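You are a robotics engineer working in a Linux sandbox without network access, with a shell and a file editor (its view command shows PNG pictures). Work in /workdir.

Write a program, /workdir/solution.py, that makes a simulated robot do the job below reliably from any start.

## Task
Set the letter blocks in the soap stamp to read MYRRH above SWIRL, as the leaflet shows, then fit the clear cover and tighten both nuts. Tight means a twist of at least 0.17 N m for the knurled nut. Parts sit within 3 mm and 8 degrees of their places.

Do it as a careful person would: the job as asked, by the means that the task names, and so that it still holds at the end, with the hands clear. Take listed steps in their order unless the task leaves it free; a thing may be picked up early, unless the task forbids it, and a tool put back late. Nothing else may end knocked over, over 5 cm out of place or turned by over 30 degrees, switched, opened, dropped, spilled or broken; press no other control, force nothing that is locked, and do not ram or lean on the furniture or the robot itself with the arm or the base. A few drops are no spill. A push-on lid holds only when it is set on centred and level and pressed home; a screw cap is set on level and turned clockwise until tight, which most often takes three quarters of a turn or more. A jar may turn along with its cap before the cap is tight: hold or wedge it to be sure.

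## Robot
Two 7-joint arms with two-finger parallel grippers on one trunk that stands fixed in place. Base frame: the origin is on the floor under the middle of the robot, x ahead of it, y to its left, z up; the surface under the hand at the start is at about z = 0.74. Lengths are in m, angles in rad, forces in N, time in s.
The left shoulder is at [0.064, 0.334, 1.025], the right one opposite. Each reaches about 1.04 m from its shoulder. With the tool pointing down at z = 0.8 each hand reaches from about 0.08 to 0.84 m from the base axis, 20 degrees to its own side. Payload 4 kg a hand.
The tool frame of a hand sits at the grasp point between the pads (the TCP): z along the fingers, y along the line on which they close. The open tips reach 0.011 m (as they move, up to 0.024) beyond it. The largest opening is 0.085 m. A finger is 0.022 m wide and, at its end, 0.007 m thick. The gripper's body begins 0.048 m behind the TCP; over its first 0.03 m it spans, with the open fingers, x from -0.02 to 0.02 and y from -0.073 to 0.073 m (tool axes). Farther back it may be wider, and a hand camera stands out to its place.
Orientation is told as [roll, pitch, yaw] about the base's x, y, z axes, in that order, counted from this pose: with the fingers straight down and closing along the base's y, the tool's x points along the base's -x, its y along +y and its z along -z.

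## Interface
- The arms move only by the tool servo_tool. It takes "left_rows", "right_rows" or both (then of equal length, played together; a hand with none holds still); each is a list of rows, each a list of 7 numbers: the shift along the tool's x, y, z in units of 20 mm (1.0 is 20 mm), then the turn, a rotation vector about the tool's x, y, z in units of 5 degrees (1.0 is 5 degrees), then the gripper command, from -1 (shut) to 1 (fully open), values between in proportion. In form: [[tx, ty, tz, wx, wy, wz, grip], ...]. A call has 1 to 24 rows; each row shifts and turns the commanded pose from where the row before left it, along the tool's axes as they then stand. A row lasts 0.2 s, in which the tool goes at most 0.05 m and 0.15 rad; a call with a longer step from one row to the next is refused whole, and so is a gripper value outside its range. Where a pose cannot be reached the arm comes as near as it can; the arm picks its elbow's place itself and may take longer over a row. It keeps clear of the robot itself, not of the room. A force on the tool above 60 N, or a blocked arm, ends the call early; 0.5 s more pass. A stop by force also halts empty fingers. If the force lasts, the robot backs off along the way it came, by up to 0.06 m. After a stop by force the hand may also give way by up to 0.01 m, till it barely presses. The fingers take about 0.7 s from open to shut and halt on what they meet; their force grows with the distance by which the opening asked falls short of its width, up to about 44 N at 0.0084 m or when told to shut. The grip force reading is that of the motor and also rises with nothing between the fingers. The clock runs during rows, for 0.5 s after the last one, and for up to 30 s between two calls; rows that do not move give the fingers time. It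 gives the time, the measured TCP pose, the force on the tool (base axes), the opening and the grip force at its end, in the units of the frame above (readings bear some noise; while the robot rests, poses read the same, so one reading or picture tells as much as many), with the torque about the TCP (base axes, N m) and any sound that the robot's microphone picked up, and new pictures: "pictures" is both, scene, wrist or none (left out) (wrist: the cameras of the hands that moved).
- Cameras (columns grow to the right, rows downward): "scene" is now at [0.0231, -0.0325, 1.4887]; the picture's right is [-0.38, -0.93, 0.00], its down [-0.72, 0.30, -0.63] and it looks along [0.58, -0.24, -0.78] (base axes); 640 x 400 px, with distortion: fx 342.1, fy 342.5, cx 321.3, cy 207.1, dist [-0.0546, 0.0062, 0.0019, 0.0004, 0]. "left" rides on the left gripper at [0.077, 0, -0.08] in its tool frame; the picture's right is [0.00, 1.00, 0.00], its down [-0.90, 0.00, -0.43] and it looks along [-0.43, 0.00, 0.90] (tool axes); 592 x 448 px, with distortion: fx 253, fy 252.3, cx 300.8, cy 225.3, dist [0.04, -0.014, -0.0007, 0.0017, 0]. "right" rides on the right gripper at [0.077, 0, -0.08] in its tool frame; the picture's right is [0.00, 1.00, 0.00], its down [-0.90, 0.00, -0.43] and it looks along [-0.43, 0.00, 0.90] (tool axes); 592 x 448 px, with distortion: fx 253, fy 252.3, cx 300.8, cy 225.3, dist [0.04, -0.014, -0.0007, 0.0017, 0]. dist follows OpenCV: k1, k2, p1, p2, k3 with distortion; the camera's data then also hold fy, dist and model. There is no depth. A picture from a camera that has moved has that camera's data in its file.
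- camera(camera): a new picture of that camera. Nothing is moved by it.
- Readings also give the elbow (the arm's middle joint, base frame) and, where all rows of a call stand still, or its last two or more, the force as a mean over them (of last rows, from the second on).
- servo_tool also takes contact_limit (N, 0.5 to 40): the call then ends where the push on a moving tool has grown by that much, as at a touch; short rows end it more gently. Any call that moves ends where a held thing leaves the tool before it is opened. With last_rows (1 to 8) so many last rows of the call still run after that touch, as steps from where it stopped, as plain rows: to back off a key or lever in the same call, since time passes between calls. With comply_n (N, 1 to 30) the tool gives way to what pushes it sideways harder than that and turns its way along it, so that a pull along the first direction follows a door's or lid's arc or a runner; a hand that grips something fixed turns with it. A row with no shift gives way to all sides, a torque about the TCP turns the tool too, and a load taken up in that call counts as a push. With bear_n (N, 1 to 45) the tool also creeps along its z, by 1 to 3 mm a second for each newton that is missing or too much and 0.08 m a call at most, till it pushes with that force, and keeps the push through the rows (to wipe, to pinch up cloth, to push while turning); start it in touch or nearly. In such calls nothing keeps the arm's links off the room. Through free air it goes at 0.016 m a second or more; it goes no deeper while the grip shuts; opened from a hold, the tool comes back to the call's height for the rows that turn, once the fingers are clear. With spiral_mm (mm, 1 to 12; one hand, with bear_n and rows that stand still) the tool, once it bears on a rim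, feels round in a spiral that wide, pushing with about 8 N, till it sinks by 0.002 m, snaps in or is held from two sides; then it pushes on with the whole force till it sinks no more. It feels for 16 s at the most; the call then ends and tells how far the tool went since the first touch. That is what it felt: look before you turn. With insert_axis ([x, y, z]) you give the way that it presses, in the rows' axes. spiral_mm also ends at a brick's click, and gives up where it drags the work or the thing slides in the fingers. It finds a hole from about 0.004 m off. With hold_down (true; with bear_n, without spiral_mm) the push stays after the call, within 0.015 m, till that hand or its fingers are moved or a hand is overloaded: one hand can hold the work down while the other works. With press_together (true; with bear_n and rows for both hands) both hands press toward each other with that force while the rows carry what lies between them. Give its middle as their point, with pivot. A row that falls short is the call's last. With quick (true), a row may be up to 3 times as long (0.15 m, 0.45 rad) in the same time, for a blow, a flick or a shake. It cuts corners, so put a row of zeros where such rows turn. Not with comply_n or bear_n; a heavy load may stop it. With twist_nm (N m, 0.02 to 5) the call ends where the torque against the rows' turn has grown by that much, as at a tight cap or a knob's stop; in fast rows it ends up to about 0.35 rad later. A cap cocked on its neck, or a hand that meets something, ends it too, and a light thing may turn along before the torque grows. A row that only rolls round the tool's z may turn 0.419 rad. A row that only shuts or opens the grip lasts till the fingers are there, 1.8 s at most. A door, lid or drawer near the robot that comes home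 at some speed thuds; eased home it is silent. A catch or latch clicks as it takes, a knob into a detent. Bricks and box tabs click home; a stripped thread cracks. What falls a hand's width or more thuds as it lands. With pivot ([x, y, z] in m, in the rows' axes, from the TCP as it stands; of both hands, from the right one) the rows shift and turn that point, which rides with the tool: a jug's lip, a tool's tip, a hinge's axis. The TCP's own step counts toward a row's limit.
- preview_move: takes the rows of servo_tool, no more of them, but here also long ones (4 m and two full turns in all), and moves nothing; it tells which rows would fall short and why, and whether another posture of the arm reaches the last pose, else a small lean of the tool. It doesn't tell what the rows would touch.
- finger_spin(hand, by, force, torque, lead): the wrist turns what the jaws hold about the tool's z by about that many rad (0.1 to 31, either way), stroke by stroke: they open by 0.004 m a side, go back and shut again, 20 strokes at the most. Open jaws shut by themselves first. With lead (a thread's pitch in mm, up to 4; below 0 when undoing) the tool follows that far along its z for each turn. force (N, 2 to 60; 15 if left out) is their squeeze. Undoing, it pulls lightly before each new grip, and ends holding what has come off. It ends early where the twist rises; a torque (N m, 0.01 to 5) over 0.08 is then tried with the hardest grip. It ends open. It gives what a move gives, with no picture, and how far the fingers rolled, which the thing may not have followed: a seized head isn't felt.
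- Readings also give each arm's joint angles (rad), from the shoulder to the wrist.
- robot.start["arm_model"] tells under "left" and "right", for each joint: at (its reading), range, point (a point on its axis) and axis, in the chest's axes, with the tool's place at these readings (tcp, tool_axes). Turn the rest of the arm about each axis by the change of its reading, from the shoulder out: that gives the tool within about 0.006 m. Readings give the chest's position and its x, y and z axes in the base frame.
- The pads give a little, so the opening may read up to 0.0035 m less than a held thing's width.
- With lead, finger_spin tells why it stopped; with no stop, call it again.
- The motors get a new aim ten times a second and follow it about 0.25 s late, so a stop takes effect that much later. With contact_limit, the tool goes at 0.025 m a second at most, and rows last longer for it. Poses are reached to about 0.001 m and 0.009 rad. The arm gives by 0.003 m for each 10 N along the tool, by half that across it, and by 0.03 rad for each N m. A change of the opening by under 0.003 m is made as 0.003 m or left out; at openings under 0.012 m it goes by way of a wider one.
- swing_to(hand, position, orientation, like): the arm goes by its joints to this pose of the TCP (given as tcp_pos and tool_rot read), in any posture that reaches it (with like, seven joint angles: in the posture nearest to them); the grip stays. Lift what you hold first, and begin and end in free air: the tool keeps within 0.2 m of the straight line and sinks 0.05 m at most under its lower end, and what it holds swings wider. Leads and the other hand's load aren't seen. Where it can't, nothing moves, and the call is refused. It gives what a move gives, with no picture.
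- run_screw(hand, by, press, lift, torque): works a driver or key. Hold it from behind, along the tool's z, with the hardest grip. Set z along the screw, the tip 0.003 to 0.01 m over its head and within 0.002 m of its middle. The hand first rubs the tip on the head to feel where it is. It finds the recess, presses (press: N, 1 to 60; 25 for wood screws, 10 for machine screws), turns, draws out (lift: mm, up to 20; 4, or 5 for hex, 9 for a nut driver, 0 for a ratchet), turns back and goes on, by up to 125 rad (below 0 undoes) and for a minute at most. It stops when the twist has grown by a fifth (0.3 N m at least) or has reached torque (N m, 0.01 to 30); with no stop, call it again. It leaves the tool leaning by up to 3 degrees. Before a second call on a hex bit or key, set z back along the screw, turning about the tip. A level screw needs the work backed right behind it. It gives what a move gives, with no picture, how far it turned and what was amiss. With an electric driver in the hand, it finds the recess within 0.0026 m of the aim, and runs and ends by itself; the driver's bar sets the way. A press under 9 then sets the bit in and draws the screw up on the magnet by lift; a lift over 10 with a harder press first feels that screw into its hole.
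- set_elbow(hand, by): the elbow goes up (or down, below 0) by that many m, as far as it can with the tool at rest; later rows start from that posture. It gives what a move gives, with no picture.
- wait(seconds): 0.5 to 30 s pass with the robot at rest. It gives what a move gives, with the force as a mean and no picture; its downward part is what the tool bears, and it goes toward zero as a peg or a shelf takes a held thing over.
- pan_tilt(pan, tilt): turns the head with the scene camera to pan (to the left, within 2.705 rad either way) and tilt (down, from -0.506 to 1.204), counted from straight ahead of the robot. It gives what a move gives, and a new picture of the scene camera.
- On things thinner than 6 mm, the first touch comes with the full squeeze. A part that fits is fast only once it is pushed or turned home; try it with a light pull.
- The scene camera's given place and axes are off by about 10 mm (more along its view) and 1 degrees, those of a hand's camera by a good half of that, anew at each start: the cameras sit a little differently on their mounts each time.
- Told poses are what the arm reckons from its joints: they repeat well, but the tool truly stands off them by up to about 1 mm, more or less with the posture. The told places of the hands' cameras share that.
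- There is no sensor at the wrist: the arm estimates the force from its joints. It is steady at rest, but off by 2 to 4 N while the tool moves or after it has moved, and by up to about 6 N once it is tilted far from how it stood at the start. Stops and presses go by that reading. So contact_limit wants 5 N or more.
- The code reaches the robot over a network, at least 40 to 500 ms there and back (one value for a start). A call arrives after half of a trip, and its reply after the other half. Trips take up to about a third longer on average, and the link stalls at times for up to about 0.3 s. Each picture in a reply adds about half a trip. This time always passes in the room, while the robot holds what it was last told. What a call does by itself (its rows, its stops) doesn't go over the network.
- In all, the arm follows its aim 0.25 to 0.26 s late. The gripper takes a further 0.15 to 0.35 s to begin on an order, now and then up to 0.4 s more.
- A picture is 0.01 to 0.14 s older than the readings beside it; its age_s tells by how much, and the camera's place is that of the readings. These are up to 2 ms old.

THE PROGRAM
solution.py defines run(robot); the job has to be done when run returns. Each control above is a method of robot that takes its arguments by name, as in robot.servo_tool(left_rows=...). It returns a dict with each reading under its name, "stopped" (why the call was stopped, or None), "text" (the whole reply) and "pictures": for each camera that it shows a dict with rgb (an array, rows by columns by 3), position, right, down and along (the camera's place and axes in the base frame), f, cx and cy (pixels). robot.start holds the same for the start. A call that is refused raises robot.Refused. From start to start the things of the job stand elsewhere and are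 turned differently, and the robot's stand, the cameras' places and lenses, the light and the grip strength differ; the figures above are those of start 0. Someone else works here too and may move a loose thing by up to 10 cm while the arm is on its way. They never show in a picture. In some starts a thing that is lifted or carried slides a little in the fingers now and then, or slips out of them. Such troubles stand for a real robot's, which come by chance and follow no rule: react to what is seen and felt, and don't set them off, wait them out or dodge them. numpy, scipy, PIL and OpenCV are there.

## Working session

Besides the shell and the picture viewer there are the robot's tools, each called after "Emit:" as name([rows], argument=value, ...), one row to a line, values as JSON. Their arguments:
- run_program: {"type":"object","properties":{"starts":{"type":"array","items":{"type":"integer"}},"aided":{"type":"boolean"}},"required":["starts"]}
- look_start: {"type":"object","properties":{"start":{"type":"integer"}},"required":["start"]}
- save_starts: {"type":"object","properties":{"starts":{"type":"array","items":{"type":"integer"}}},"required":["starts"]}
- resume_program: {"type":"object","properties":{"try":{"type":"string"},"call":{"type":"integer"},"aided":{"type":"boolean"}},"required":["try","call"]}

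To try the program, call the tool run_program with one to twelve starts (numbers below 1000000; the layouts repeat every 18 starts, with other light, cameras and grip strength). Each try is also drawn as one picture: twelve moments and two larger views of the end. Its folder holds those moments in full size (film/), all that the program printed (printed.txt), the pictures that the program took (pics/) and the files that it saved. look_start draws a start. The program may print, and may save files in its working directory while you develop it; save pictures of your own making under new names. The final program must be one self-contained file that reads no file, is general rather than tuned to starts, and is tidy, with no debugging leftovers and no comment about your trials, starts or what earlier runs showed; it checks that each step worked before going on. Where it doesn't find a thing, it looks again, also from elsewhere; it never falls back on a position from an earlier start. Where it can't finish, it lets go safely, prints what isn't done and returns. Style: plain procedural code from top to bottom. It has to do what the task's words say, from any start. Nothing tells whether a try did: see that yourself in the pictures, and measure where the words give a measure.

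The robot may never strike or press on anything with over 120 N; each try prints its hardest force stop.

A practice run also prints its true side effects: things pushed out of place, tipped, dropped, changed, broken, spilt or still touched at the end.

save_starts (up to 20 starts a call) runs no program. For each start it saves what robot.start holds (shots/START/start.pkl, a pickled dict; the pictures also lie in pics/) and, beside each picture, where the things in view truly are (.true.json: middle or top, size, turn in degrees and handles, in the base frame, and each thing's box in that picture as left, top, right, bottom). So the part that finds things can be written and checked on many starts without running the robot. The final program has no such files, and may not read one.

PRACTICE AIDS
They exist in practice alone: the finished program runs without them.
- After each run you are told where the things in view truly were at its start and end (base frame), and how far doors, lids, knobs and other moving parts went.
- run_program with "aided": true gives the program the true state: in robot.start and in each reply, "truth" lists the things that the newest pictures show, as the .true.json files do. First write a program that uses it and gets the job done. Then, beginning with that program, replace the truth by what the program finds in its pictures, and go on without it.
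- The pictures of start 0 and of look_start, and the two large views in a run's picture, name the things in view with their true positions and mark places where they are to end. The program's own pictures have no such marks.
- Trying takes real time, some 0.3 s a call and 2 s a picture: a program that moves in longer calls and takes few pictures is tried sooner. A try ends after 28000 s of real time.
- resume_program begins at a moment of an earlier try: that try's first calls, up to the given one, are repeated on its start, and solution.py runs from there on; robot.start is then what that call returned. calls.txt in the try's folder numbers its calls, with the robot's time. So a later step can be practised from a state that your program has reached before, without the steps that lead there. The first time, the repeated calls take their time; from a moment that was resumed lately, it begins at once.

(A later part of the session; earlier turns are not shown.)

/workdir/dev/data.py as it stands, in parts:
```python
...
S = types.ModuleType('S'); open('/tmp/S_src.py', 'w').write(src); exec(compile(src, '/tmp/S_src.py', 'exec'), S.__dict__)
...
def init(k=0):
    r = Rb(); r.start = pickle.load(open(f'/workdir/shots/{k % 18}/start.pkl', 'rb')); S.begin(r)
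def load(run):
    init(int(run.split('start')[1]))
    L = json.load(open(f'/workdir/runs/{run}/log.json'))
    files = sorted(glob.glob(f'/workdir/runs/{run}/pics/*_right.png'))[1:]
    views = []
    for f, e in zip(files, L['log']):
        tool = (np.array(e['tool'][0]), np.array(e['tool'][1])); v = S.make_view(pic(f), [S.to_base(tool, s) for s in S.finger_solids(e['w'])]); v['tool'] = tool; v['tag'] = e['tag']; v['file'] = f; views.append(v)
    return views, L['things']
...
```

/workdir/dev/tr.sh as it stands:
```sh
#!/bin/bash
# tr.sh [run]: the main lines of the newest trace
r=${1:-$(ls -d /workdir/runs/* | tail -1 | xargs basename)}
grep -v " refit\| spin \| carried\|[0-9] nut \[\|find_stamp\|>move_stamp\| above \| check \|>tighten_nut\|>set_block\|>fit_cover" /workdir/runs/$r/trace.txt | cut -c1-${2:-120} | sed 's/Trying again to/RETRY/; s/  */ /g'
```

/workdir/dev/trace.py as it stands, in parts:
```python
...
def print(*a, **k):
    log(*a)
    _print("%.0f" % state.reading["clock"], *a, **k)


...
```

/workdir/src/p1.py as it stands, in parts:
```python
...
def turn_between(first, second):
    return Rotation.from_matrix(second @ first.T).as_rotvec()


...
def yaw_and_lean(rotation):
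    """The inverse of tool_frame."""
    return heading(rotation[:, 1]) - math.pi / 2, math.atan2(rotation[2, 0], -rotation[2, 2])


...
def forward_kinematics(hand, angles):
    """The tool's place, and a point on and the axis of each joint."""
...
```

Emit:
run_program(starts=[10,11,12,13,14,15,16,17])

```text
start 10: the program ran to its end; ended at 1446 s after 456 calls; force stops 0; side effects: none; picture: runs/037_start10/film.png
truly, at the start (base frame, m): stamp body middle [0.668, -0.225, 0.768], turned -85.0 degrees; letter m block middle [0.661, 0.082, 0.754], turned -22.0 degrees; letter y block middle [0.573, -0.256, 0.754], turned 165.0 degrees; letter r block middle [0.84, -0.174, 0.754], turned -127.0 degrees; letter r block middle [0.553, -0.171, 0.754], turned 179.0 degrees; letter h block middle [0.529, 0.062, 0.754], turned -170.0 degrees; letter s block middle [0.602, -0.425, 0.754], turned 49.0 degrees; letter w block middle [0.545, -0.462, 0.754], turned 46.0 degrees; letter i block middle [0.655, -0.337, 0.754], turned -153.0 degrees; letter r block middle [0.718, -0.593, 0.754], turned 27.0 degrees; letter l block middle [0.773, -0.081, 0.754], turned -64.0 degrees; stamp cover middle [0.763, -0.25, 0.755], turned -87.0 degrees; knurled nut middle [0.476, -0.057, 0.748], turned 168.0 degrees; knurled nut middle [0.847, -0.096, 0.748], turned -94.0 degrees; letter u block middle [0.66, -0.432, 0.759], turned -90.0 degrees; letter n block middle [0.66, -0.068, 0.759], turned -90.0 degrees
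truly, at the end (base frame, m): stamp body middle [0.387, -0.219, 0.768], turned 90.0 degrees; letter m block middle [0.368, -0.252, 0.76], turned 89.0 degrees; letter y block middle [0.368, -0.235, 0.76], turned 90.0 degrees; letter r block middle [0.368, -0.202, 0.76], turned 90.0 degrees; letter r block middle [0.368, -0.219, 0.76], turned 90.0 degrees; letter h block middle [0.368, -0.185, 0.76], turned 90.0 degrees; letter s block middle [0.404, -0.251, 0.76], turned 90.0 degrees; letter w block middle [0.404, -0.235, 0.76], turned 89.0 degrees; letter i block middle [0.404, -0.219, 0.76], turned 90.0 degrees; letter r block middle [0.405, -0.202, 0.76], turned 90.0 degrees; letter l block middle [0.404, -0.186, 0.76], turned 90.0 degrees; stamp cover middle [0.386, -0.219, 0.79], turned 90.0 degrees; knurled nut middle [0.387, -0.161, 0.791], turned 77.0 degrees; knurled nut middle [0.386, -0.277, 0.791], turned 48.0 degrees; spacer ring middle [0.596, 0.22, 0.745], turned -90.0 degrees; spacer ring middle [0.591, 0.163, 0.745], turned -90.0 degrees
333 Trying again to set S in socket 6: the part slipped out of the fingers.
507 Trying again to set I in socket 8: the part slipped out of the fingers.
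600 Trying again to set R in socket 9: the part slipped out of the fingers.
710 Trying again to fit the cover: the part slipped out of the fingers.
805 Trying again to tighten nut 1: the part slipped out of the fingers.
1162 Trying again to tighten nut 2: the part slipped out of the fingers.
1438 Done: the stamp reads MYRRH above SWIRL, the cover is on and both nuts are tight.

start 11: the program ran to its end; ended at 1754 s after 626 calls; force stops 0; side effects: none; picture: runs/037_start11/film.png
truly, at the start (base frame, m): stamp body middle [0.588, -0.3, 0.768], turned -90.0 degrees; letter m block middle [0.744, -0.122, 0.754], turned 21.0 degrees; letter y block middle [0.787, -0.312, 0.754], turned 67.0 degrees; letter r block middle [0.648, -0.295, 0.754], turned -9.0 degrees; letter r block middle [0.481, -0.298, 0.754], turned 63.0 degrees; letter h block middle [0.472, -0.091, 0.754], turned 177.0 degrees; letter s block middle [0.751, -0.474, 0.754], turned 2.0 degrees; letter w block middle [0.55, -0.621, 0.754], turned -32.0 degrees; letter i block middle [0.546, -0.46, 0.754], turned -147.0 degrees; letter r block middle [0.796, -0.252, 0.754], turned 152.0 degrees; letter l block middle [0.505, -0.181, 0.754], turned 100.0 degrees; stamp cover middle [0.713, -0.3, 0.755], turned -87.0 degrees; knurled nut middle [0.784, -0.168, 0.748], turned -74.0 degrees; knurled nut middle [0.552, -0.407, 0.748], turned -43.0 degrees; letter t block middle [0.61, -0.436, 0.759], turned -90.0 degrees; letter u block middle [0.61, -0.482, 0.759], turned -90.0 degrees
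truly, at the end (base frame, m): stamp body middle [0.384, -0.22, 0.768], turned 90.0 degrees; letter m block middle [0.366, -0.253, 0.76], turned 90.0 degrees; letter y block middle [0.366, -0.237, 0.76], turned 90.0 degrees; letter r block middle [0.367, -0.203, 0.76], turned 90.0 degrees; letter r block middle [0.366, -0.22, 0.76], turned 90.0 degrees; letter h block middle [0.367, -0.187, 0.76], turned 90.0 degrees; letter s block middle [0.402, -0.253, 0.76], turned 90.0 degrees; letter w block middle [0.402, -0.237, 0.76], turned 89.0 degrees; letter i block middle [0.402, -0.22, 0.76], turned 89.0 degrees; letter r block middle [0.403, -0.204, 0.76], turned 89.0 degrees; letter l block middle [0.403, -0.187, 0.76], turned 89.0 degrees; stamp cover middle [0.385, -0.22, 0.79], turned 89.0 degrees; knurled nut middle [0.384, -0.278, 0.791], turned 136.0 degrees; knurled nut middle [0.385, -0.162, 0.791], turned -45.0 degrees; spacer ring middle [0.546, 0.17, 0.745], turned -90.0 degrees; letter t block middle [0.61, -0.436, 0.759], turned -90.0 degrees
180 Trying again to set Y in socket 2: the part slipped out of the fingers.
306 Trying again to set R in socket 3: the part slipped out of the fingers.
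544 Trying again to set S in socket 6: the part slipped out of the fingers.
661 Trying again to set W in socket 7: the part slipped out of the fingers.
878 Trying again to set R in socket 9: the part slipped out of the fingers.
1052 Trying again to fit the cover: the part slipped out of the fingers.
1746 Done: the stamp reads MYRRH above SWIRL, the cover is on and both nuts are tight.

start 12: the program ran to its end; ended at 1450 s after 500 calls; force stops 0; side effects: none; picture: runs/037_start12/film.png
truly, at the start (base frame, m): stamp body middle [0.437, -0.246, 0.768], turned 141.0 degrees; letter m block middle [0.46, -0.078, 0.754], turned 164.0 degrees; letter y block middle [0.591, -0.595, 0.754], turned 87.0 degrees; letter r block middle [0.609, -0.167, 0.754], turned 164.0 degrees; letter r block middle [0.571, -0.637, 0.754], turned -77.0 degrees; letter h block middle [0.521, 0.076, 0.754], turned -120.0 degrees; letter s block middle [0.464, -0.543, 0.754], turned 67.0 degrees; letter w block middle [0.488, -0.348, 0.754], turned -166.0 degrees; letter i block middle [0.682, -0.173, 0.754], turned 156.0 degrees; letter r block middle [0.666, -0.463, 0.754], turned 66.0 degrees; letter l block middle [0.513, -0.093, 0.754], turned 15.0 degrees; stamp cover middle [0.64, -0.26, 0.755], turned 18.0 degrees; knurled nut middle [0.691, -0.116, 0.748], turned 64.0 degrees; knurled nut middle [0.713, -0.447, 0.748], turned -63.0 degrees; letter n block middle [0.56, -0.068, 0.759], turned -90.0 degrees; letter o block middle [0.56, -0.114, 0.759], turned -90.0 degrees
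truly, at the end (base frame, m): stamp body middle [0.385, -0.221, 0.768], turned -90.0 degrees; letter m block middle [0.403, -0.189, 0.76], turned -90.0 degrees; letter y block middle [0.403, -0.205, 0.76], turned -90.0 degrees; letter r block middle [0.403, -0.221, 0.76], turned -90.0 degrees; letter r block middle [0.367, -0.238, 0.76], turned -90.0 degrees; letter h block middle [0.403, -0.254, 0.76], turned -90.0 degrees; letter s block middle [0.367, -0.188, 0.76], turned -90.0 degrees; letter w block middle [0.367, -0.205, 0.76], turned -90.0 degrees; letter i block middle [0.367, -0.221, 0.76], turned -90.0 degrees; letter r block middle [0.403, -0.238, 0.76], turned -90.0 degrees; letter l block middle [0.367, -0.254, 0.76], turned -90.0 degrees; stamp cover middle [0.385, -0.221, 0.79], turned 90.0 degrees; knurled nut middle [0.385, -0.163, 0.791], turned 126.0 degrees; knurled nut middle [0.385, -0.279, 0.791], turned 133.0 degrees; spacer ring middle [0.496, 0.22, 0.745], turned -90.0 degrees; letter u block middle [0.56, -0.432, 0.759], turned -90.0 degrees
177 Trying again to set R in socket 4: the part slipped out of the fingers.
330 Trying again to set I in socket 8: the part slipped out of the fingers.
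455 Trying again to set R in socket 9: the part slipped out of the fingers.
485 Trying again to set R in socket 9: the part slipped out of the fingers.
578 Trying again to fit the cover: the part slipped out of the fingers.
684 Trying again to tighten nut 1: the part slipped out of the fingers.
717 Trying again to tighten nut 1: the part slipped out of the fingers.
1167 Trying again to tighten nut 2: the part slipped out of the fingers.
1441 Done: the stamp reads MYRRH above SWIRL, the cover is on and both nuts are tight.

start 13: the program ran to its end; ended at 1207 s after 389 calls; force stops 0; side effects: none; picture: runs/037_start13/film.png
truly, at the start (base frame, m): stamp body middle [0.435, -0.223, 0.768], turned -132.0 degrees; letter m block middle [0.747, -0.009, 0.754], turned -26.0 degrees; letter y block middle [0.461, -0.469, 0.754], turned 32.0 degrees; letter r block middle [0.494, -0.345, 0.754], turned 176.0 degrees; letter r block middle [0.721, -0.457, 0.754], turned -68.0 degrees; letter h block middle [0.791, -0.002, 0.754], turned -150.0 degrees; letter s block middle [0.635, -0.587, 0.754], turned -60.0 degrees; letter w block middle [0.494, -0.533, 0.754], turned -146.0 degrees; letter i block middle [0.537, -0.287, 0.754], turned 15.0 degrees; letter r block middle [0.496, -0.062, 0.754], turned -61.0 degrees; letter l block middle [0.708, -0.033, 0.754], turned -131.0 degrees; stamp cover middle [0.637, -0.244, 0.755], turned 47.0 degrees; knurled nut middle [0.421, -0.059, 0.748], turned 130.0 degrees; knurled nut middle [0.692, -0.37, 0.748], turned 115.0 degrees; dowelled rail middle [0.578, 0.37, 0.799], turned -90.0 degrees; dish slat middle [0.508, 0.57, 0.744], turned -87.0 degrees
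truly, at the end (base frame, m): stamp body middle [0.386, -0.22, 0.768], turned 90.0 degrees; letter m block middle [0.368, -0.252, 0.76], turned 90.0 degrees; letter y block middle [0.368, -0.236, 0.76], turned 90.0 degrees; letter r block middle [0.368, -0.219, 0.76], turned 90.0 degrees; letter r block middle [0.404, -0.203, 0.76], turned 90.0 degrees; letter h block middle [0.368, -0.187, 0.76], turned 90.0 degrees; letter s block middle [0.404, -0.252, 0.76], turned 90.0 degrees; letter w block middle [0.404, -0.236, 0.76], turned 90.0 degrees; letter i block middle [0.404, -0.22, 0.76], turned 90.0 degrees; letter r block middle [0.368, -0.203, 0.76], turned 90.0 degrees; letter l block middle [0.404, -0.187, 0.76], turned 90.0 degrees; stamp cover middle [0.386, -0.219, 0.79], turned -90.0 degrees; knurled nut middle [0.386, -0.162, 0.791], turned 61.0 degrees; knurled nut middle [0.386, -0.278, 0.791], turned -72.0 degrees; spacer ring middle [0.496, 0.22, 0.745], turned -90.0 degrees; letter u block middle [0.56, -0.432, 0.759], turned -90.0 degrees
132 Trying again to set M in socket 1: the part slipped out of the fingers.
355 Trying again to set W in socket 7: the fingers did not close on the part as they should.
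445 Trying again to set R in socket 9: the part slipped out of the fingers.
644 Trying again to tighten nut 1: the part slipped out of the fingers.
1199 Done: the stamp reads MYRRH above SWIRL, the cover is on and both nuts are tight.

start 14: the program ran to its end; ended at 1312 s after 459 calls; force stops 0; side effects: none; picture: runs/037_start14/film.png
truly, at the start (base frame, m): stamp body middle [0.486, -0.232, 0.768], turned 51.0 degrees; letter m block middle [0.511, -0.337, 0.754], turned -25.0 degrees; letter y block middle [0.548, -0.359, 0.754], turned -12.0 degrees; letter r block middle [0.535, -0.455, 0.754], turned 54.0 degrees; letter r block middle [0.788, -0.598, 0.754], turned 171.0 degrees; letter h block middle [0.72, -0.244, 0.754], turned -160.0 degrees; letter s block middle [0.521, -0.616, 0.754], turned 53.0 degrees; letter w block middle [0.739, -0.674, 0.754], turned 23.0 degrees; letter i block middle [0.674, -0.009, 0.754], turned -65.0 degrees; letter r block middle [0.508, -0.671, 0.754], turned -128.0 degrees; letter l block middle [0.719, -0.07, 0.754], turned 8.0 degrees; stamp cover middle [0.669, -0.353, 0.755], turned 144.0 degrees; knurled nut middle [0.784, -0.382, 0.748], turned 73.0 degrees; knurled nut middle [0.729, -0.542, 0.748], turned -152.0 degrees; letter u block middle [0.61, -0.532, 0.759], turned -90.0 degrees; letter t block middle [0.61, -0.486, 0.759], turned -90.0 degrees
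truly, at the end (base frame, m): stamp body middle [0.386, -0.218, 0.768], turned -90.0 degrees; letter m block middle [0.368, -0.251, 0.76], turned 90.0 degrees; letter y block middle [0.368, -0.235, 0.76], turned 90.0 degrees; letter r block middle [0.368, -0.218, 0.76], turned 90.0 degrees; letter r block middle [0.404, -0.202, 0.76], turned 90.0 degrees; letter h block middle [0.368, -0.185, 0.76], turned 90.0 degrees; letter s block middle [0.404, -0.251, 0.76], turned 90.0 degrees; letter w block middle [0.404, -0.235, 0.76], turned 90.0 degrees; letter i block middle [0.403, -0.219, 0.76], turned 90.0 degrees; letter r block middle [0.368, -0.202, 0.76], turned 90.0 degrees; letter l block middle [0.404, -0.186, 0.76], turned 90.0 degrees; stamp cover middle [0.386, -0.218, 0.79], turned 90.0 degrees; knurled nut middle [0.385, -0.16, 0.791], turned -166.0 degrees; knurled nut middle [0.386, -0.276, 0.791], turned 15.0 degrees; letter t block middle [0.61, -0.486, 0.759], turned -90.0 degrees; dowelled rail middle [0.628, 0.27, 0.799], turned -90.0 degrees
445 Trying again to fit the cover: the part slipped out of the fingers.
463 Trying again to fit the cover: the fingers met something on their way down.
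481 Trying again to fit the cover: the fingers met something on their way down.
608 Trying again to tighten nut 1: the part slipped out of the fingers.
1304 Done: the stamp reads MYRRH above SWIRL, the cover is on and both nuts are tight.

start 15: the program ran to its end; ended at 1310 s after 438 calls; force stops 0; side effects: none; picture: runs/037_start15/film.png
truly, at the start (base frame, m): stamp body middle [0.542, -0.356, 0.768], turned -90.0 degrees; letter m block middle [0.669, -0.123, 0.754], turned 48.0 degrees; letter y block middle [0.711, -0.476, 0.754], turned 41.0 degrees; letter r block middle [0.68, -0.523, 0.754], turned 160.0 degrees; letter r block middle [0.387, -0.523, 0.754], turned 113.0 degrees; letter h block middle [0.724, -0.257, 0.754], turned -167.0 degrees; letter s block middle [0.592, -0.716, 0.754], turned 133.0 degrees; letter w block middle [0.447, -0.271, 0.754], turned -153.0 degrees; letter i block middle [0.406, -0.252, 0.754], turned -141.0 degrees; letter r block middle [0.409, -0.307, 0.754], turned -176.0 degrees; letter l block middle [0.505, -0.204, 0.754], turned -22.0 degrees; stamp cover middle [0.65, -0.325, 0.755], turned -85.0 degrees; knurled nut middle [0.432, -0.177, 0.748], turned 157.0 degrees; knurled nut middle [0.432, -0.541, 0.748], turned -165.0 degrees; letter u block middle [0.56, -0.532, 0.759], turned -90.0 degrees; letter t block middle [0.56, -0.486, 0.759], turned -90.0 degrees
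truly, at the end (base frame, m): stamp body middle [0.384, -0.221, 0.768], turned 90.0 degrees; letter m block middle [0.367, -0.254, 0.76], turned 90.0 degrees; letter y block middle [0.366, -0.238, 0.76], turned 90.0 degrees; letter r block middle [0.366, -0.205, 0.76], turned 90.0 degrees; letter r block middle [0.402, -0.204, 0.76], turned 90.0 degrees; letter h block middle [0.366, -0.188, 0.76], turned 90.0 degrees; letter s block middle [0.403, -0.254, 0.76], turned 90.0 degrees; letter w block middle [0.402, -0.237, 0.76], turned 90.0 degrees; letter i block middle [0.402, -0.221, 0.76], turned 90.0 degrees; letter r block middle [0.366, -0.221, 0.76], turned 90.0 degrees; letter l block middle [0.402, -0.188, 0.76], turned 90.0 degrees; stamp cover middle [0.384, -0.221, 0.79], turned 90.0 degrees; knurled nut middle [0.384, -0.163, 0.791], turned 126.0 degrees; knurled nut middle [0.384, -0.279, 0.791], turned 13.0 degrees; letter t block middle [0.56, -0.486, 0.759], turned -90.0 degrees; dowelled rail middle [0.578, 0.27, 0.799], turned -90.0 degrees
131 Trying again to set Y in socket 2: the part slipped out of the fingers.
315 Trying again to set H in socket 5: the part slipped out of the fingers.
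480 Trying again to set S in socket 6: the part slipped out of the fingers.
1302 Done: the stamp reads MYRRH above SWIRL, the cover is on and both nuts are tight.

start 16: the program ran to its end; ended at 1604 s after 614 calls; force stops 0; side effects: none; picture: runs/037_start16/film.png
truly, at the start (base frame, m): stamp body middle [0.579, -0.259, 0.768], turned -97.0 degrees; letter m block middle [0.551, -0.098, 0.754], turned 48.0 degrees; letter y block middle [0.558, -0.477, 0.754], turned 76.0 degrees; letter r block middle [0.635, -0.613, 0.754], turned 110.0 degrees; letter r block middle [0.477, -0.304, 0.754], turned -29.0 degrees; letter h block middle [0.721, -0.014, 0.754], turned 82.0 degrees; letter s block middle [0.487, -0.486, 0.754], turned 84.0 degrees; letter w block middle [0.425, -0.351, 0.754], turned -106.0 degrees; letter i block middle [0.751, -0.457, 0.754], turned 85.0 degrees; letter r block middle [0.497, -0.233, 0.754], turned 162.0 degrees; letter l block middle [0.738, -0.053, 0.754], turned -167.0 degrees; stamp cover middle [0.714, -0.26, 0.755], turned -94.0 degrees; knurled nut middle [0.739, -0.121, 0.748], turned -96.0 degrees; knurled nut middle [0.685, -0.606, 0.748], turned -66.0 degrees; letter n block middle [0.61, -0.068, 0.759], turned -90.0 degrees; letter o block middle [0.61, -0.114, 0.759], turned -90.0 degrees
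truly, at the end (base frame, m): stamp body middle [0.386, -0.22, 0.768], turned 90.0 degrees; letter m block middle [0.368, -0.253, 0.76], turned 89.0 degrees; letter y block middle [0.368, -0.236, 0.76], turned 90.0 degrees; letter r block middle [0.403, -0.204, 0.76], turned 90.0 degrees; letter r block middle [0.368, -0.203, 0.76], turned 90.0 degrees; letter h block middle [0.368, -0.187, 0.76], turned 90.0 degrees; letter s block middle [0.404, -0.253, 0.76], turned 90.0 degrees; letter w block middle [0.404, -0.236, 0.76], turned 90.0 degrees; letter i block middle [0.403, -0.22, 0.76], turned 90.0 degrees; letter r block middle [0.368, -0.22, 0.76], turned 90.0 degrees; letter l block middle [0.403, -0.187, 0.76], turned 90.0 degrees; stamp cover middle [0.386, -0.22, 0.79], turned 90.0 degrees; knurled nut middle [0.386, -0.162, 0.791], turned 180.0 degrees; knurled nut middle [0.385, -0.278, 0.791], turned 111.0 degrees; spacer ring middle [0.546, 0.22, 0.745], turned -90.0 degrees; spacer ring middle [0.541, 0.163, 0.745], turned -90.0 degrees
94 Trying again to set M in socket 1: the part slipped out of the fingers.
150 Trying again to set Y in socket 2: the part slipped out of the fingers.
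266 Trying again to set R in socket 4: the part slipped out of the fingers.
449 Trying again to set S in socket 6: the part slipped out of the fingers.
677 Trying again to set W in socket 7: the part slipped out of the fingers.
891 Trying again to set L in socket 10: the part slipped out of the fingers.
923 Trying again to fit the cover: the part slipped out of the fingers.
1044 Trying again to tighten nut 1: the part slipped out of the fingers.
1596 Done: the stamp reads MYRRH above SWIRL, the cover is on and both nuts are tight.

start 17: the program ran to its end; ended at 1579 s after 550 calls; force stops 0; side effects: none; picture: runs/037_start17/film.png
truly, at the start (base frame, m): stamp body middle [0.549, -0.294, 0.768], turned -99.0 degrees; letter m block middle [0.474, -0.075, 0.754], turned -93.0 degrees; letter y block middle [0.728, -0.659, 0.754], turned -99.0 degrees; letter r block middle [0.423, -0.316, 0.754], turned 114.0 degrees; letter r block middle [0.461, -0.641, 0.754], turned 8.0 degrees; letter h block middle [0.448, -0.235, 0.754], turned 157.0 degrees; letter s block middle [0.368, -0.459, 0.754], turned 6.0 degrees; letter w block middle [0.471, -0.346, 0.754], turned -80.0 degrees; letter i block middle [0.727, -0.418, 0.754], turned -175.0 degrees; letter r block middle [0.414, -0.176, 0.754], turned 22.0 degrees; letter l block middle [0.436, 0.023, 0.754], turned 92.0 degrees; stamp cover middle [0.69, -0.3, 0.755], turned -112.0 degrees; knurled nut middle [0.357, -0.139, 0.748], turned 80.0 degrees; knurled nut middle [0.466, -0.439, 0.748], turned -171.0 degrees; letter u block middle [0.56, -0.482, 0.759], turned -90.0 degrees; spacer ring middle [0.491, 0.113, 0.745], turned -90.0 degrees
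truly, at the end (base frame, m): stamp body middle [0.386, -0.219, 0.768], turned 90.0 degrees; letter m block middle [0.368, -0.252, 0.76], turned 90.0 degrees; letter y block middle [0.368, -0.236, 0.76], turned 90.0 degrees; letter r block middle [0.368, -0.22, 0.76], turned 90.0 degrees; letter r block middle [0.404, -0.203, 0.76], turned 90.0 degrees; letter h block middle [0.368, -0.187, 0.76], turned 90.0 degrees; letter s block middle [0.404, -0.253, 0.76], turned 90.0 degrees; letter w block middle [0.404, -0.236, 0.76], turned 90.0 degrees; letter i block middle [0.404, -0.22, 0.76], turned 90.0 degrees; letter r block middle [0.368, -0.203, 0.76], turned 90.0 degrees; letter l block middle [0.404, -0.187, 0.76], turned 90.0 degrees; stamp cover middle [0.385, -0.219, 0.79], turned 90.0 degrees; knurled nut middle [0.386, -0.161, 0.791], turned -47.0 degrees; knurled nut middle [0.386, -0.277, 0.791], turned 7.0 degrees; letter t block middle [0.56, -0.436, 0.759], turned -90.0 degrees; letter u block middle [0.56, -0.482, 0.759], turned -90.0 degrees
98 Trying again to set M in socket 1: the part slipped out of the fingers.
241 Trying again to set R in socket 3: the part slipped out of the fingers.
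402 Trying again to set H in socket 5: the part slipped out of the fingers.
621 Trying again to set I in socket 8: the part slipped out of the fingers.
882 Trying again to tighten nut 1: the part slipped out of the fingers.
1210 Trying again to tighten nut 2: the part slipped out of the fingers.
1571 Done: the stamp reads MYRRH above SWIRL, the cover is on and both nuts are tight.
```

```bash
cd /workdir; grep -H "blocked\|refused\|SOUND\|>search ('gather" runs/037*/trace.txt | cut -c10-150 | head -20; dev/tr.sh 037_start14 130 | sed -n '/DROP cover/,/ cover 0/p'; cd dev; cat > t37.py <<'E'
from data import *
init(0)
D=[]
for d in sorted(glob.glob('/workdir/runs/037*')):
    k=int(d.split('start')[1])
    for w in pickle.load(open(d+'/ways.pkl','rb')):
        if w[4]: D.append((k,)+w)
print(len(D))
def follow(q, way, W, gain=0, q0=None):
    el=[]
    for place in way[1:]:
        for _ in range(2):
            reached,points,axes=S.forward_kinematics('right',q)
            err=np.r_[place[0]-reached[0],S.turn_between(reached[1],place[1])]
            J=np.vstack([np.cross(axes,reached[0]-points).T,axes.T])
            Jw=J*W
            q=q+W*np.linalg.lstsq(Jw,err,rcond=None)[0]
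        el.append(S.forward_kinematics('right',q)[1][3])
    return q,np.array(el)
cur=None; E=[]
for k,q,way,q1,el,ok in D:
    if k!=cur: init(k); cur=k
    p,e=follow(q,way,np.ones(7)); E.append((e[-1][1],el[1],S.forward_kinematics('right',q)[1][3][1],np.abs(p-q1).max(),e[:,1].min(),abs(S.yaw_and_lean(way[0][1])[1]-S.yaw_and_lean(way[-1][1])[1])))
E=np.array(E); err=E[:,0]-E[:,1]
print('elbow y err pct',np.percentile(np.abs(err),[50,90,99,100]).round(3),'joint err',np.percentile(E[:,3],[50,90,100]).round(2))
print(E[np.argsort(E[:,1])[:12]].round(3))
E
python3 t37.py
```

```text
start11/trace.txt:  231.8 STOPPED stopped in row 14 (right hand): the arm was blocked (upper arm on something outside); the commanded pose is
start11/trace.txt:  395.0 STOPPED stopped in row 14 (right hand): the arm was blocked (upper arm on something outside); the commanded pose is
start11/trace.txt:  681.9 >search ('gather', array([ 0.552, -0.301,  0.844]))
start11/trace.txt:  708.9 STOPPED stopped in row 15 (right hand): the arm was blocked; the commanded pose is now the measured one [0.4676, -0
start11/trace.txt:  749.4 STOPPED stopped in row 15 (right hand): the arm was blocked (upper arm on something outside); the commanded pose is
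start11/trace.txt:  943.0 STOPPED stopped in row 17 (right hand): the arm was blocked (upper arm on something outside); the commanded pose is
start12/trace.txt:  829.6 STOPPED stopped in row 14 (right hand): the arm was blocked (upper arm on something outside); the commanded pose is
start12/trace.txt:  833.1 STOPPED stopped in row 2 (right hand): the arm was blocked (upper arm on something outside); the commanded pose is 
start13/trace.txt:  482.1 STOPPED stopped in row 11 (right hand): the arm was blocked (upper arm on something outside); the commanded pose is
start14/trace.txt:  709.1 STOPPED stopped in row 16 (right hand): the arm was blocked (upper arm on something outside); the commanded pose is
start14/trace.txt:  712.8 STOPPED stopped in row 2 (right hand): the arm was blocked (upper arm on something outside); the commanded pose is 
start15/trace.txt:  187.2 STOPPED stopped in row 16 (right hand): the arm was blocked (upper arm on something outside); the commanded pose is
start15/trace.txt:  403.0 STOPPED stopped in row 16 (right hand): the arm was blocked (upper arm on something outside); the commanded pose is
start15/trace.txt:  541.0 STOPPED stopped in row 15 (right hand): the arm was blocked; the commanded pose is now the measured one [0.4445, -0
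start16/trace.txt:  321.4 STOPPED stopped in row 15 (right hand): the arm was blocked (upper arm on something outside); the commanded pose is
start16/trace.txt:  325.1 STOPPED stopped in row 4 (right hand): the arm was blocked (upper arm on something outside); the commanded pose is 
start16/trace.txt:  496.1 STOPPED stopped in row 15 (right hand): the arm was blocked; the commanded pose is now the measured one [0.4842, -0
start16/trace.txt:  609.0 STOPPED stopped in row 16 (right hand): the arm was blocked (upper arm on something outside); the commanded pose is
start17/trace.txt:  681.0 STOPPED stopped in row 15 (right hand): the arm was blocked (upper arm on something outside); the commanded pose is
 440.9 FORCED DROP cover [ 0.565 -0.29 0.824] rel [-6. 98. 36.]
 444.6 RETRY fit the cover: the part slipped out of the fingers.
 452.5 >take cover upright [ 0.5582 -0.3077 0.746 ] -162 s0.97 turn 0.00 lean 0.00 room 0.036
 461.6 pinched [ 0.5565 -0.2976 0.8031] 0.0
 462.9 RETRY fit the cover: the fingers met something on their way down.
 471.0 >take cover upright [ 0.557 -0.3057 0.746 ] -160 s0.97 turn 0.00 lean 0.00 room 0.035
 480.1 pinched [ 0.5552 -0.2962 0.8031] 0.0
 481.3 RETRY fit the cover: the fingers met something on their way down.
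 489.5 >take cover upright [ 0.5538 -0.3009 0.746 ] -156 s0.99 turn 3.14 lean 0.00 room 0.030
 506.4 pinched [ 0.5554 -0.2965 0.783 ] 0.012
 508.6 >put_down cover
 523.0 >take cover upright [ 0.5435 -0.3395 0.746 ] -150 s0.93 turn 0.00 lean 0.00 room 0.043
 541.2 down [-0.2 -0.2 -0.1] [-1.1, 1.0, 2.8]
 544.7 cover 0.92 [ 0.3 -0.6 0. ] 0.01
242
elbow y err pct [0.001 0.003 0.005 0.008] joint err [0.01 0.02 0.05]
[[-0.575 -0.574 -0.026  0.011 -0.575  1.571]
 [-0.531 -0.53  -0.061  0.006 -0.531  1.571]
 [-0.469 -0.472 -0.466  0.018 -0.469  0.   ]
 [-0.468 -0.466 -0.378  0.012 -0.468  0.   ]
 [-0.457 -0.457 -0.38   0.007 -0.457  0.   ]
 [-0.457 -0.453 -0.491  0.025 -0.488  0.   ]
 [-0.451 -0.45  -0.416  0.008 -0.451  0.   ]
 [-0.452 -0.45  -0.449  0.005 -0.452  0.   ]
 [-0.453 -0.449 -0.464  0.023 -0.493  0.   ]
 [-0.442 -0.444 -0.49   0.015 -0.488  0.   ]
 [-0.442 -0.437 -0.093  0.031 -0.442  0.   ]
 [-0.437 -0.437 -0.197  0.006 -0.437  0.   ]]
```

```bash
cd /workdir; ls; ls src dev; wc -l src/*.py; cat src/p1.py
```

```text
dev
pics
runs
shots
solution.py
src
src_run020
start0
trace.txt
dev:
avg.pkl
base.py
base2.py
cal0.py
cal004.npy
cal1.py
crop.py
data.py
dbg.py
drop.py
e1.py
e10.py
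e11.py
e12.py
e13.py
e14.py
e2.py
e3.py
e4.py
e5.py
e6.py
e7.py
e8.py
e9.py
ed.py
hold.py
inhand.py
lay.py
lv.py
m.png
m1.py
m2.png
m2.py
m3.py
mk.sh
mont.py
res.py
scenes0.png
scenes1.png
scenes2.png
sumr.py
t1.py
t10.py
t11.py
t12.py
t13.py
t14.py
t15.py
t16.py
t17.py
t18.py
t19.py
t2.py
t20.py
t21.py
t22.py
t23.py
t24.py
t25.py
t26.py
t27.py
t28.py
t29.py
t3.py
t30.py
t31.py
t32.py
t33.py
t34.py
t35.py
t36.py
t37.py
t4.py
t5.py
t6.py
t7.py
t8.py
t9.py
tab.py
tr.sh
trace.py
vis.py
x1.py
x2.py
x_torque.py

src:
p1.py
p2.py
p3.py
p4.py
p5.py
p6.py
p7.py
  344 src/p1.py
  259 src/p2.py
  177 src/p3.py
  252 src/p4.py
  182 src/p5.py
  468 src/p6.py
  280 src/p7.py
 1962 total
"""Sets the soap stamp to MYRRH above SWIRL, fits the clear cover and tightens both nuts.

The right hand does the work and looks with its own camera; the left hand steadies the stamp.
Lengths are in metres and angles in radians, unless a name or comment says millimetres.
A place is a pair (origin, rotation matrix) in the base frame.
"""
import functools
import itertools
import math
from collections import Counter
from types import SimpleNamespace

import cv2
import numpy as np
from scipy.ndimage import gaussian_filter1d, grey_erosion, map_coordinates
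from scipy.optimize import least_squares
from scipy.spatial.transform import Rotation

MM = 0.001
UP = np.array([0.0, 0.0, 1.0])
TEXT = "MYRRHSWIRL"
TABLE, RACK_TOP, SPARE_TOP, SAFE_HEIGHT = 0.74, 0.756, 0.774, 0.81

# The stamp body: origin in the middle of its top face, x along the lines of text.
BODY_LENGTH, BODY_WIDTH, BODY_HEIGHT = 144 * MM, 70 * MM, 18 * MM
SOCKET_LENGTH, SOCKET_WIDTH = 12.4 * MM, 14.4 * MM
SOCKETS = np.array([[(i % 5 - 2) * 16.5, 18 if i < 5 else -18, 0] for i in range(10)]) * MM
STUDS = np.array([[-58, 0, 0], [58, 0, 0]]) * MM
COLLAR_HEIGHT, STUD_HEIGHT = 16 * MM, 37 * MM
COVER_SEAT, NUT_START, NUT_SEAT = 23 * MM, 46.5 * MM, 41 * MM

# A letter block: origin in the middle of its lettered top, x along the line of text.
HEAD_LENGTH, HEAD_WIDTH, HEAD_HEIGHT, BLOCK_HEIGHT = 15 * MM, 18 * MM, 16 * MM, 28.5 * MM
SHANK_LENGTH, SHANK_WIDTH, SHANK_END = 11 * MM, 13 * MM, 27 * MM

# The letters on the blocks, spares included, each as one stroke of a pen (millimetres).
STROKES = {
    "A": [(-3.0, -2.4), (0.1, 5.0), (3.2, -2.4), (2.1, -0.3), (-2.1, -0.3)],
    "E": [(2.8, 4.6), (-2.2, 4.6), (-2.2, 1.3), (2.4, 1.3), (-2.2, 1.3), (-2.2, -2.2), (3.0, -2.2)],
    "H": [(-2.7, 4.6), (-2.7, -2.3), (-2.7, 1.3), (2.7, 1.3), (2.7, 4.6), (2.7, -2.3)],
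    "I": [(0.0, 4.5), (0.0, -2.3)],
    "L": [(-2.0, 4.5), (-2.0, -2.3), (2.5, -2.3)],
    "M": [(-3.5, -2.4), (-3.2, 4.8), (0.0, -2.1), (3.2, 4.8), (3.5, -2.4)],
    "N": [(-2.7, -2.3), (-2.7, 4.7), (2.7, -2.5), (2.7, 4.6)],
    "O": [(-1.4, 4.5), (1.4, 4.5), (3.2, 2.8), (3.2, -0.6), (1.3, -2.4), (-1.3, -2.4), (-3.2, -0.6),
          (-3.2, 2.8), (-1.4, 4.5)],
    "R": [(-2.6, -2.4), (-2.6, 4.5), (1.2, 4.5), (2.7, 3.6), (2.9, 2.1), (1.3, 0.7), (-2.6, 0.7),
          (0.5, 0.7), (2.9, -2.5)],
    "S": [(2.3, 4.0), (1.0, 4.7), (-1.3, 4.7), (-2.7, 3.6), (-2.2, 2.0), (2.3, 0.7), (2.7, -1.0),
          (1.3, -2.3), (-1.4, -2.3), (-2.9, -1.2)],
    "T": [(-2.7, 4.5), (2.7, 4.5), (0.0, 4.5), (0.0, -2.4)],
    "U": [(-2.7, 4.5), (-2.7, -1.1), (-1.2, -2.3), (1.2, -2.3), (2.7, -1.1), (2.7, 4.5)],
    "W": [(-4.7, 4.7), (-2.5, -2.6), (0.0, 4.8), (2.5, -2.6), (4.7, 4.7)],
    "Y": [(-2.7, 4.7), (0.0, 0.5), (0.0, -2.3), (0.0, 0.5), (2.7, 4.7)]}
BAR_OFFSET = 6.7 * MM

# The cover: origin in the middle of the plate's top face, x along its length.
COVER_LENGTH, COVER_WIDTH, COVER_THICKNESS = 144 * MM, 66 * MM, 6 * MM
HANDLE_LENGTH, HANDLE_WIDTH, HANDLE_HEIGHT = 38 * MM, 12 * MM, 24 * MM

# A nut: origin in the middle of its top face.
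NUT_RADIUS, BOSS_RADIUS, BORE_RADIUS = 12.3 * MM, 7.5 * MM, 3 * MM
NUT_HEIGHT, KNURL_HEIGHT = 16 * MM, 11 * MM
NUT_PITCH, NUT_TORQUE = 1 * MM, 0.17

# The ways in which a fallen part can rest: how far its top leans toward x, and its turn about its own axis (degrees).
RESTS = {"block": {"face": (90, 90), "side": (90, 0), "top": (180, 0)},
         "nut": {"cone": (46, 0), "rim": (90, 0), "top": (180, 0)},
         "cover": {}}
MATERIAL = {"block": "cream", "spare": "cream", "nut": "dim", "cover": "wood"}

LEAFLET_LEAN = math.radians(30)

FINGERS_DOWN = np.diag([-1.0, 1.0, -1.0])
CAMERA_MOUNT = [0.077, 0, -0.08]
FULL_OPENING, SPIN_SWEEP = 0.085, 2.5
UPPER_ARM, FOREARM, WRIST_TO_TCP = 0.4208, 0.3143, 0.3095

state = SimpleNamespace()


class Mishap(Exception):
    """A step went wrong and has to be begun again."""


class GiveUp(Exception):
    """The job cannot be finished."""


# ---------------------------------------------------------------- geometry

def about_z(angle):
    return Rotation.from_rotvec(angle * UP).as_matrix()


def about_y(angle):
    return Rotation.from_rotvec([0, angle, 0]).as_matrix()


def turns_round(count):
    return np.arange(count) * 2 * math.pi / count


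def wrap(angle):
    return (angle + math.pi) % (2 * math.pi) - math.pi


def heading(vector):
    return math.atan2(vector[1], vector[0])


def flat_distance(a, b):
    return math.hypot(a[0] - b[0], a[1] - b[1])


def turn_between(first, second):
    return Rotation.from_matrix(second @ first.T).as_rotvec()


def to_base(place, points):
    return place[0] + np.asarray(points) @ place[1].T


def to_local(place, points):
    return (np.asarray(points) - place[0]) @ place[1]


def within(outer, inner):
    """A place given in the axes of the place outer, as a place in the base frame."""
    return to_base(outer, inner[0]), outer[1] @ inner[1]


def inverse(place):
    return -place[0] @ place[1], place[1].T


def apart(first, second):
    """The distance and the angle between two places."""
    return np.linalg.norm(first[0] - second[0]), np.linalg.norm(turn_between(first[1], second[1]))


def level_place(x, y, z, yaw):
    return np.array([x, y, z]), about_z(yaw)


def raised(place, height):
    return place[0] + height * UP, place[1]


def drawn_back(tool, distance):
    return tool[0] - distance * tool[1][:, 2], tool[1]


def tool_frame(yaw, lean=0.0):
    """Fingers down with the camera behind them as seen along yaw; a lean above 0 lifts the camera."""
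    return about_z(yaw) @ about_y(lean) @ FINGERS_DOWN


def yaw_and_lean(rotation):
    """The inverse of tool_frame."""
    return heading(rotation[:, 1]) - math.pi / 2, math.atan2(rotation[2, 0], -rotation[2, 2])


def box(xs, ys, zs):
    return np.array(list(itertools.product(xs, ys, zs)), float)


def drum(radius, zs, sides=24):
    return np.array([[radius * math.cos(a), radius * math.sin(a), z] for a in turns_round(sides) for z in zs])


# ---------------------------------------------------------------- the arms

def height_error(hand="right"):
    """By how much the hand's position reads too high. This is known only for the right hand."""
    return UP * (state.errors[6] if hand == "right" else 0.0)


def tool_place(hand="right"):
    rotation = Rotation.from_euler("xyz", state.reading[hand + "_tool_rot"]).as_matrix()
    return state.reading[hand + "_tcp_pos"] - height_error(hand), rotation @ FINGERS_DOWN


def joints(hand):
    return np.array(state.reading[hand + "_joint angles"])


def opening(hand="right"):
    return state.reading[hand + "_width"]


def tip_reach(width):
    """How far the finger tips stand beyond the TCP at this opening."""
    return 0.0105 + math.sqrt(0.0571 ** 2 - (0.0376 - (FULL_OPENING - width) / 2) ** 2) - 0.0433


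def shoulder(hand):
    return state.chest + state.arms[hand]["point"][1]


def forward_kinematics(hand, angles):
    """The tool's place, and a point on and the axis of each joint."""
    arm = state.arms[hand]
    turns = Rotation.from_rotvec(arm["axis"] * (angles - arm["at"])[:, None]).as_matrix()
    rotation, shift, points, axes = np.eye(3), state.chest, [], []
    for turn, point, axis in zip(turns, arm["point"], arm["axis"]):
        points.append(shift + rotation @ point)
        axes.append(rotation @ axis)
        shift = shift + rotation @ (point - turn @ point)
        rotation = rotation @ turn
    place = shift + rotation @ arm["tcp"], rotation @ arm["tool_axes"].T
    return place, np.array(points), np.array(axes)


def inverse_kinematics(hand, place, swivel):
    """Elbow-up joint angles for the tool's place with joint 3 at swivel, or None."""
    wrist = place[0] - WRIST_TO_TCP * place[1][:, 2] - shoulder(hand)
    reach = np.linalg.norm(wrist)
    if not 0.24 < reach < UPPER_ARM + FOREARM - 0.008:
        return None
    bend = math.acos((reach ** 2 - UPPER_ARM ** 2 - FOREARM ** 2) / (2 * UPPER_ARM * FOREARM))
    tilt = math.acos(wrist[2] / reach) - math.atan2(FOREARM * math.sin(bend),
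                                                    UPPER_ARM + FOREARM * math.cos(bend))
    azimuth = heading(wrist) if hand == "right" else -heading(wrist)
    angles = np.array([azimuth, tilt, 0, bend, 0, max(0.3, math.pi - tilt - bend), 0])
    reached, _, axes = forward_kinematics(hand, angles)
    angles[6] = turn_between(reached[1], place[1]) @ axes[6]
    for _ in range(40):
        reached, points, axes = forward_kinematics(hand, angles)
        error = np.r_[place[0] - reached[0], turn_between(reached[1], place[1]), swivel - angles[2]]
        if np.abs(error).max() < 1e-4:
            return wrap(angles)
        jacobian = np.vstack([np.cross(axes, reached[0] - points).T, axes.T, np.eye(7)[2]])
        step = np.linalg.solve(jacobian.T @ jacobian + 1e-6 * np.eye(7), jacobian.T @ error)
        angles = angles + step * min(1.0, 0.4 / np.abs(step).max())
    return None


def posture_ok(hand, angles):
    """Within the joints' ranges, with the wrist off the trunk and the elbow not out toward the shelves at the side."""
    if angles is None:
        return False
    limits = state.arms[hand]["range"]
    margin = np.array([0.1, 0.1, 0.1, 0.06, 0.15, 0.1, 0.15])
    if (angles < limits[:, 0] + margin).any() or (angles > limits[:, 1] - margin).any():
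        return False
    elbow, wrist = forward_kinematics(hand, angles)[1][[3, 5]]
    return (abs(elbow[1]) < 0.39 + 1.5 * max(0.0, elbow[0] - 0.3) and abs(angles[5]) > 0.15
            and flat_distance(wrist, state.chest) > 0.29)


def wrist_stays_bent(place):
    """Whether the right wrist is far from straight at this place. Near to that, rows swing the elbow far out."""
    angles = inverse_kinematics("right", place, 0.0)
    return angles is not None and math.cos(angles[4]) * math.sin(angles[5]) > 0.15


def find_posture(hand, places):
    """Joint angles for the first of these places from which the others can be reached too."""
    for swivel in (0.3, 0.6, 0.0, 0.9, -0.3, 1.2):
        first = inverse_kinematics(hand, places[0], swivel)
        if not posture_ok(hand, first):
            continue
        others = (inverse_kinematics(hand, place, swivel) for place in places[1:])
        if all(posture_ok(hand, q) and np.abs(q - first).max() < 1.0 for q in others):
            return first
    return None


def take_reading(reply):
    """Keeps the readings, and notices when the load has left the fingers."""
    state.reading = {**state.reading, **reply}
    if state.load and (opening() < state.load.width - 7 * MM or "left the" in (reply["stopped"] or "")):
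        state.lost_at, state.load, state.aim["right"] = tool_place()[0], None, tool_place()
        raise Mishap("the part slipped out of the fingers")
    return reply


def servo(hand, rows, **options):
    rows = [[float(value) for value in row] for row in rows]
    return take_reading(state.robot.servo_tool(**{hand + "_rows": rows}, **options))


def still_row(hand):
    return [0, 0, 0, 0, 0, 0, state.grip[hand]]


def set_opening(width, hand="right"):
    state.grip[hand] = min(1.0, 2 * width / FULL_OPENING - 1)
    servo(hand, [still_row(hand)])


def rows_between(first, second, step):
    """The equal shifts and turns, each in the tool's own axes, that lead from one place to another."""
    shift = to_local(first, second[0])
    turn = Rotation.from_matrix(first[1].T @ second[1]).as_rotvec()
    count = max(1, math.ceil(np.linalg.norm(shift) / step), math.ceil(np.linalg.norm(turn) / 0.13))
    turned = Rotation.from_rotvec(np.outer(np.arange(count) / count, turn)).as_matrix()
    return [[*(shift @ axes / count / 0.02), *(np.degrees(turn / count) / 5)] for axes in turned]


def glide(*places, hand="right", step=0.015, **options):
    """Moves the tool on straight lines through these places. True if it was not stopped."""
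    rows = [row + [state.grip[hand]] for first, second in zip([state.aim[hand], *places], places)
            for row in rows_between(first, second, step)]
    for first in range(0, len(rows), 24):
        if servo(hand, rows[first:first + 24], **options)["stopped"]:
            state.aim[hand] = tool_place(hand)
            return False
    state.aim[hand] = places[-1]
    return True


def swing(hand, place, angles):
    """Goes by the joints to this place and posture. True if the tool got there."""
    orientation = Rotation.from_matrix(place[1] @ FINGERS_DOWN).as_euler("xyz")
    try:
        reply = state.robot.swing_to(hand=hand, position=(place[0] + height_error(hand)).tolist(),
                                     orientation=orientation.tolist(), like=angles.tolist())
    except state.robot.Refused as refusal:
        log("swing refused:", refusal)
        return False
    take_reading(reply)
    arrived = np.linalg.norm(tool_place(hand)[0] - place[0]) < 0.004 and not reply["stopped"]
    state.aim[hand] = place if arrived else tool_place(hand)
    return arrived


def begin(robot):
    start = robot.start
    state.robot, state.reading = robot, dict(start)
    state.chest = np.array(start["chest position"])
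    state.arms = {hand: {key: np.array(value, float) for key, value in arm.items()}
                  for hand, arm in start["arm_model"].items()}
    # The errors: the camera's shift and turn on its mount, and by how much the arm's heights read too high.
    state.errors, state.calibrated, state.camera_offsets = np.zeros(7), False, []
    state.aim = {hand: tool_place(hand) for hand in ("left", "right")}
    state.grip = {"left": 1.0, "right": 1.0}
    state.leaflets, state.things = [], []
    state.wood, state.racks = np.zeros((2, *MAP.shape[:2]), np.uint8)
    state.body, state.filled, state.covered, state.nutted = None, [], False, []
    state.load, state.lost_at, state.misses, state.looks_left = None, None, 0, 160
```

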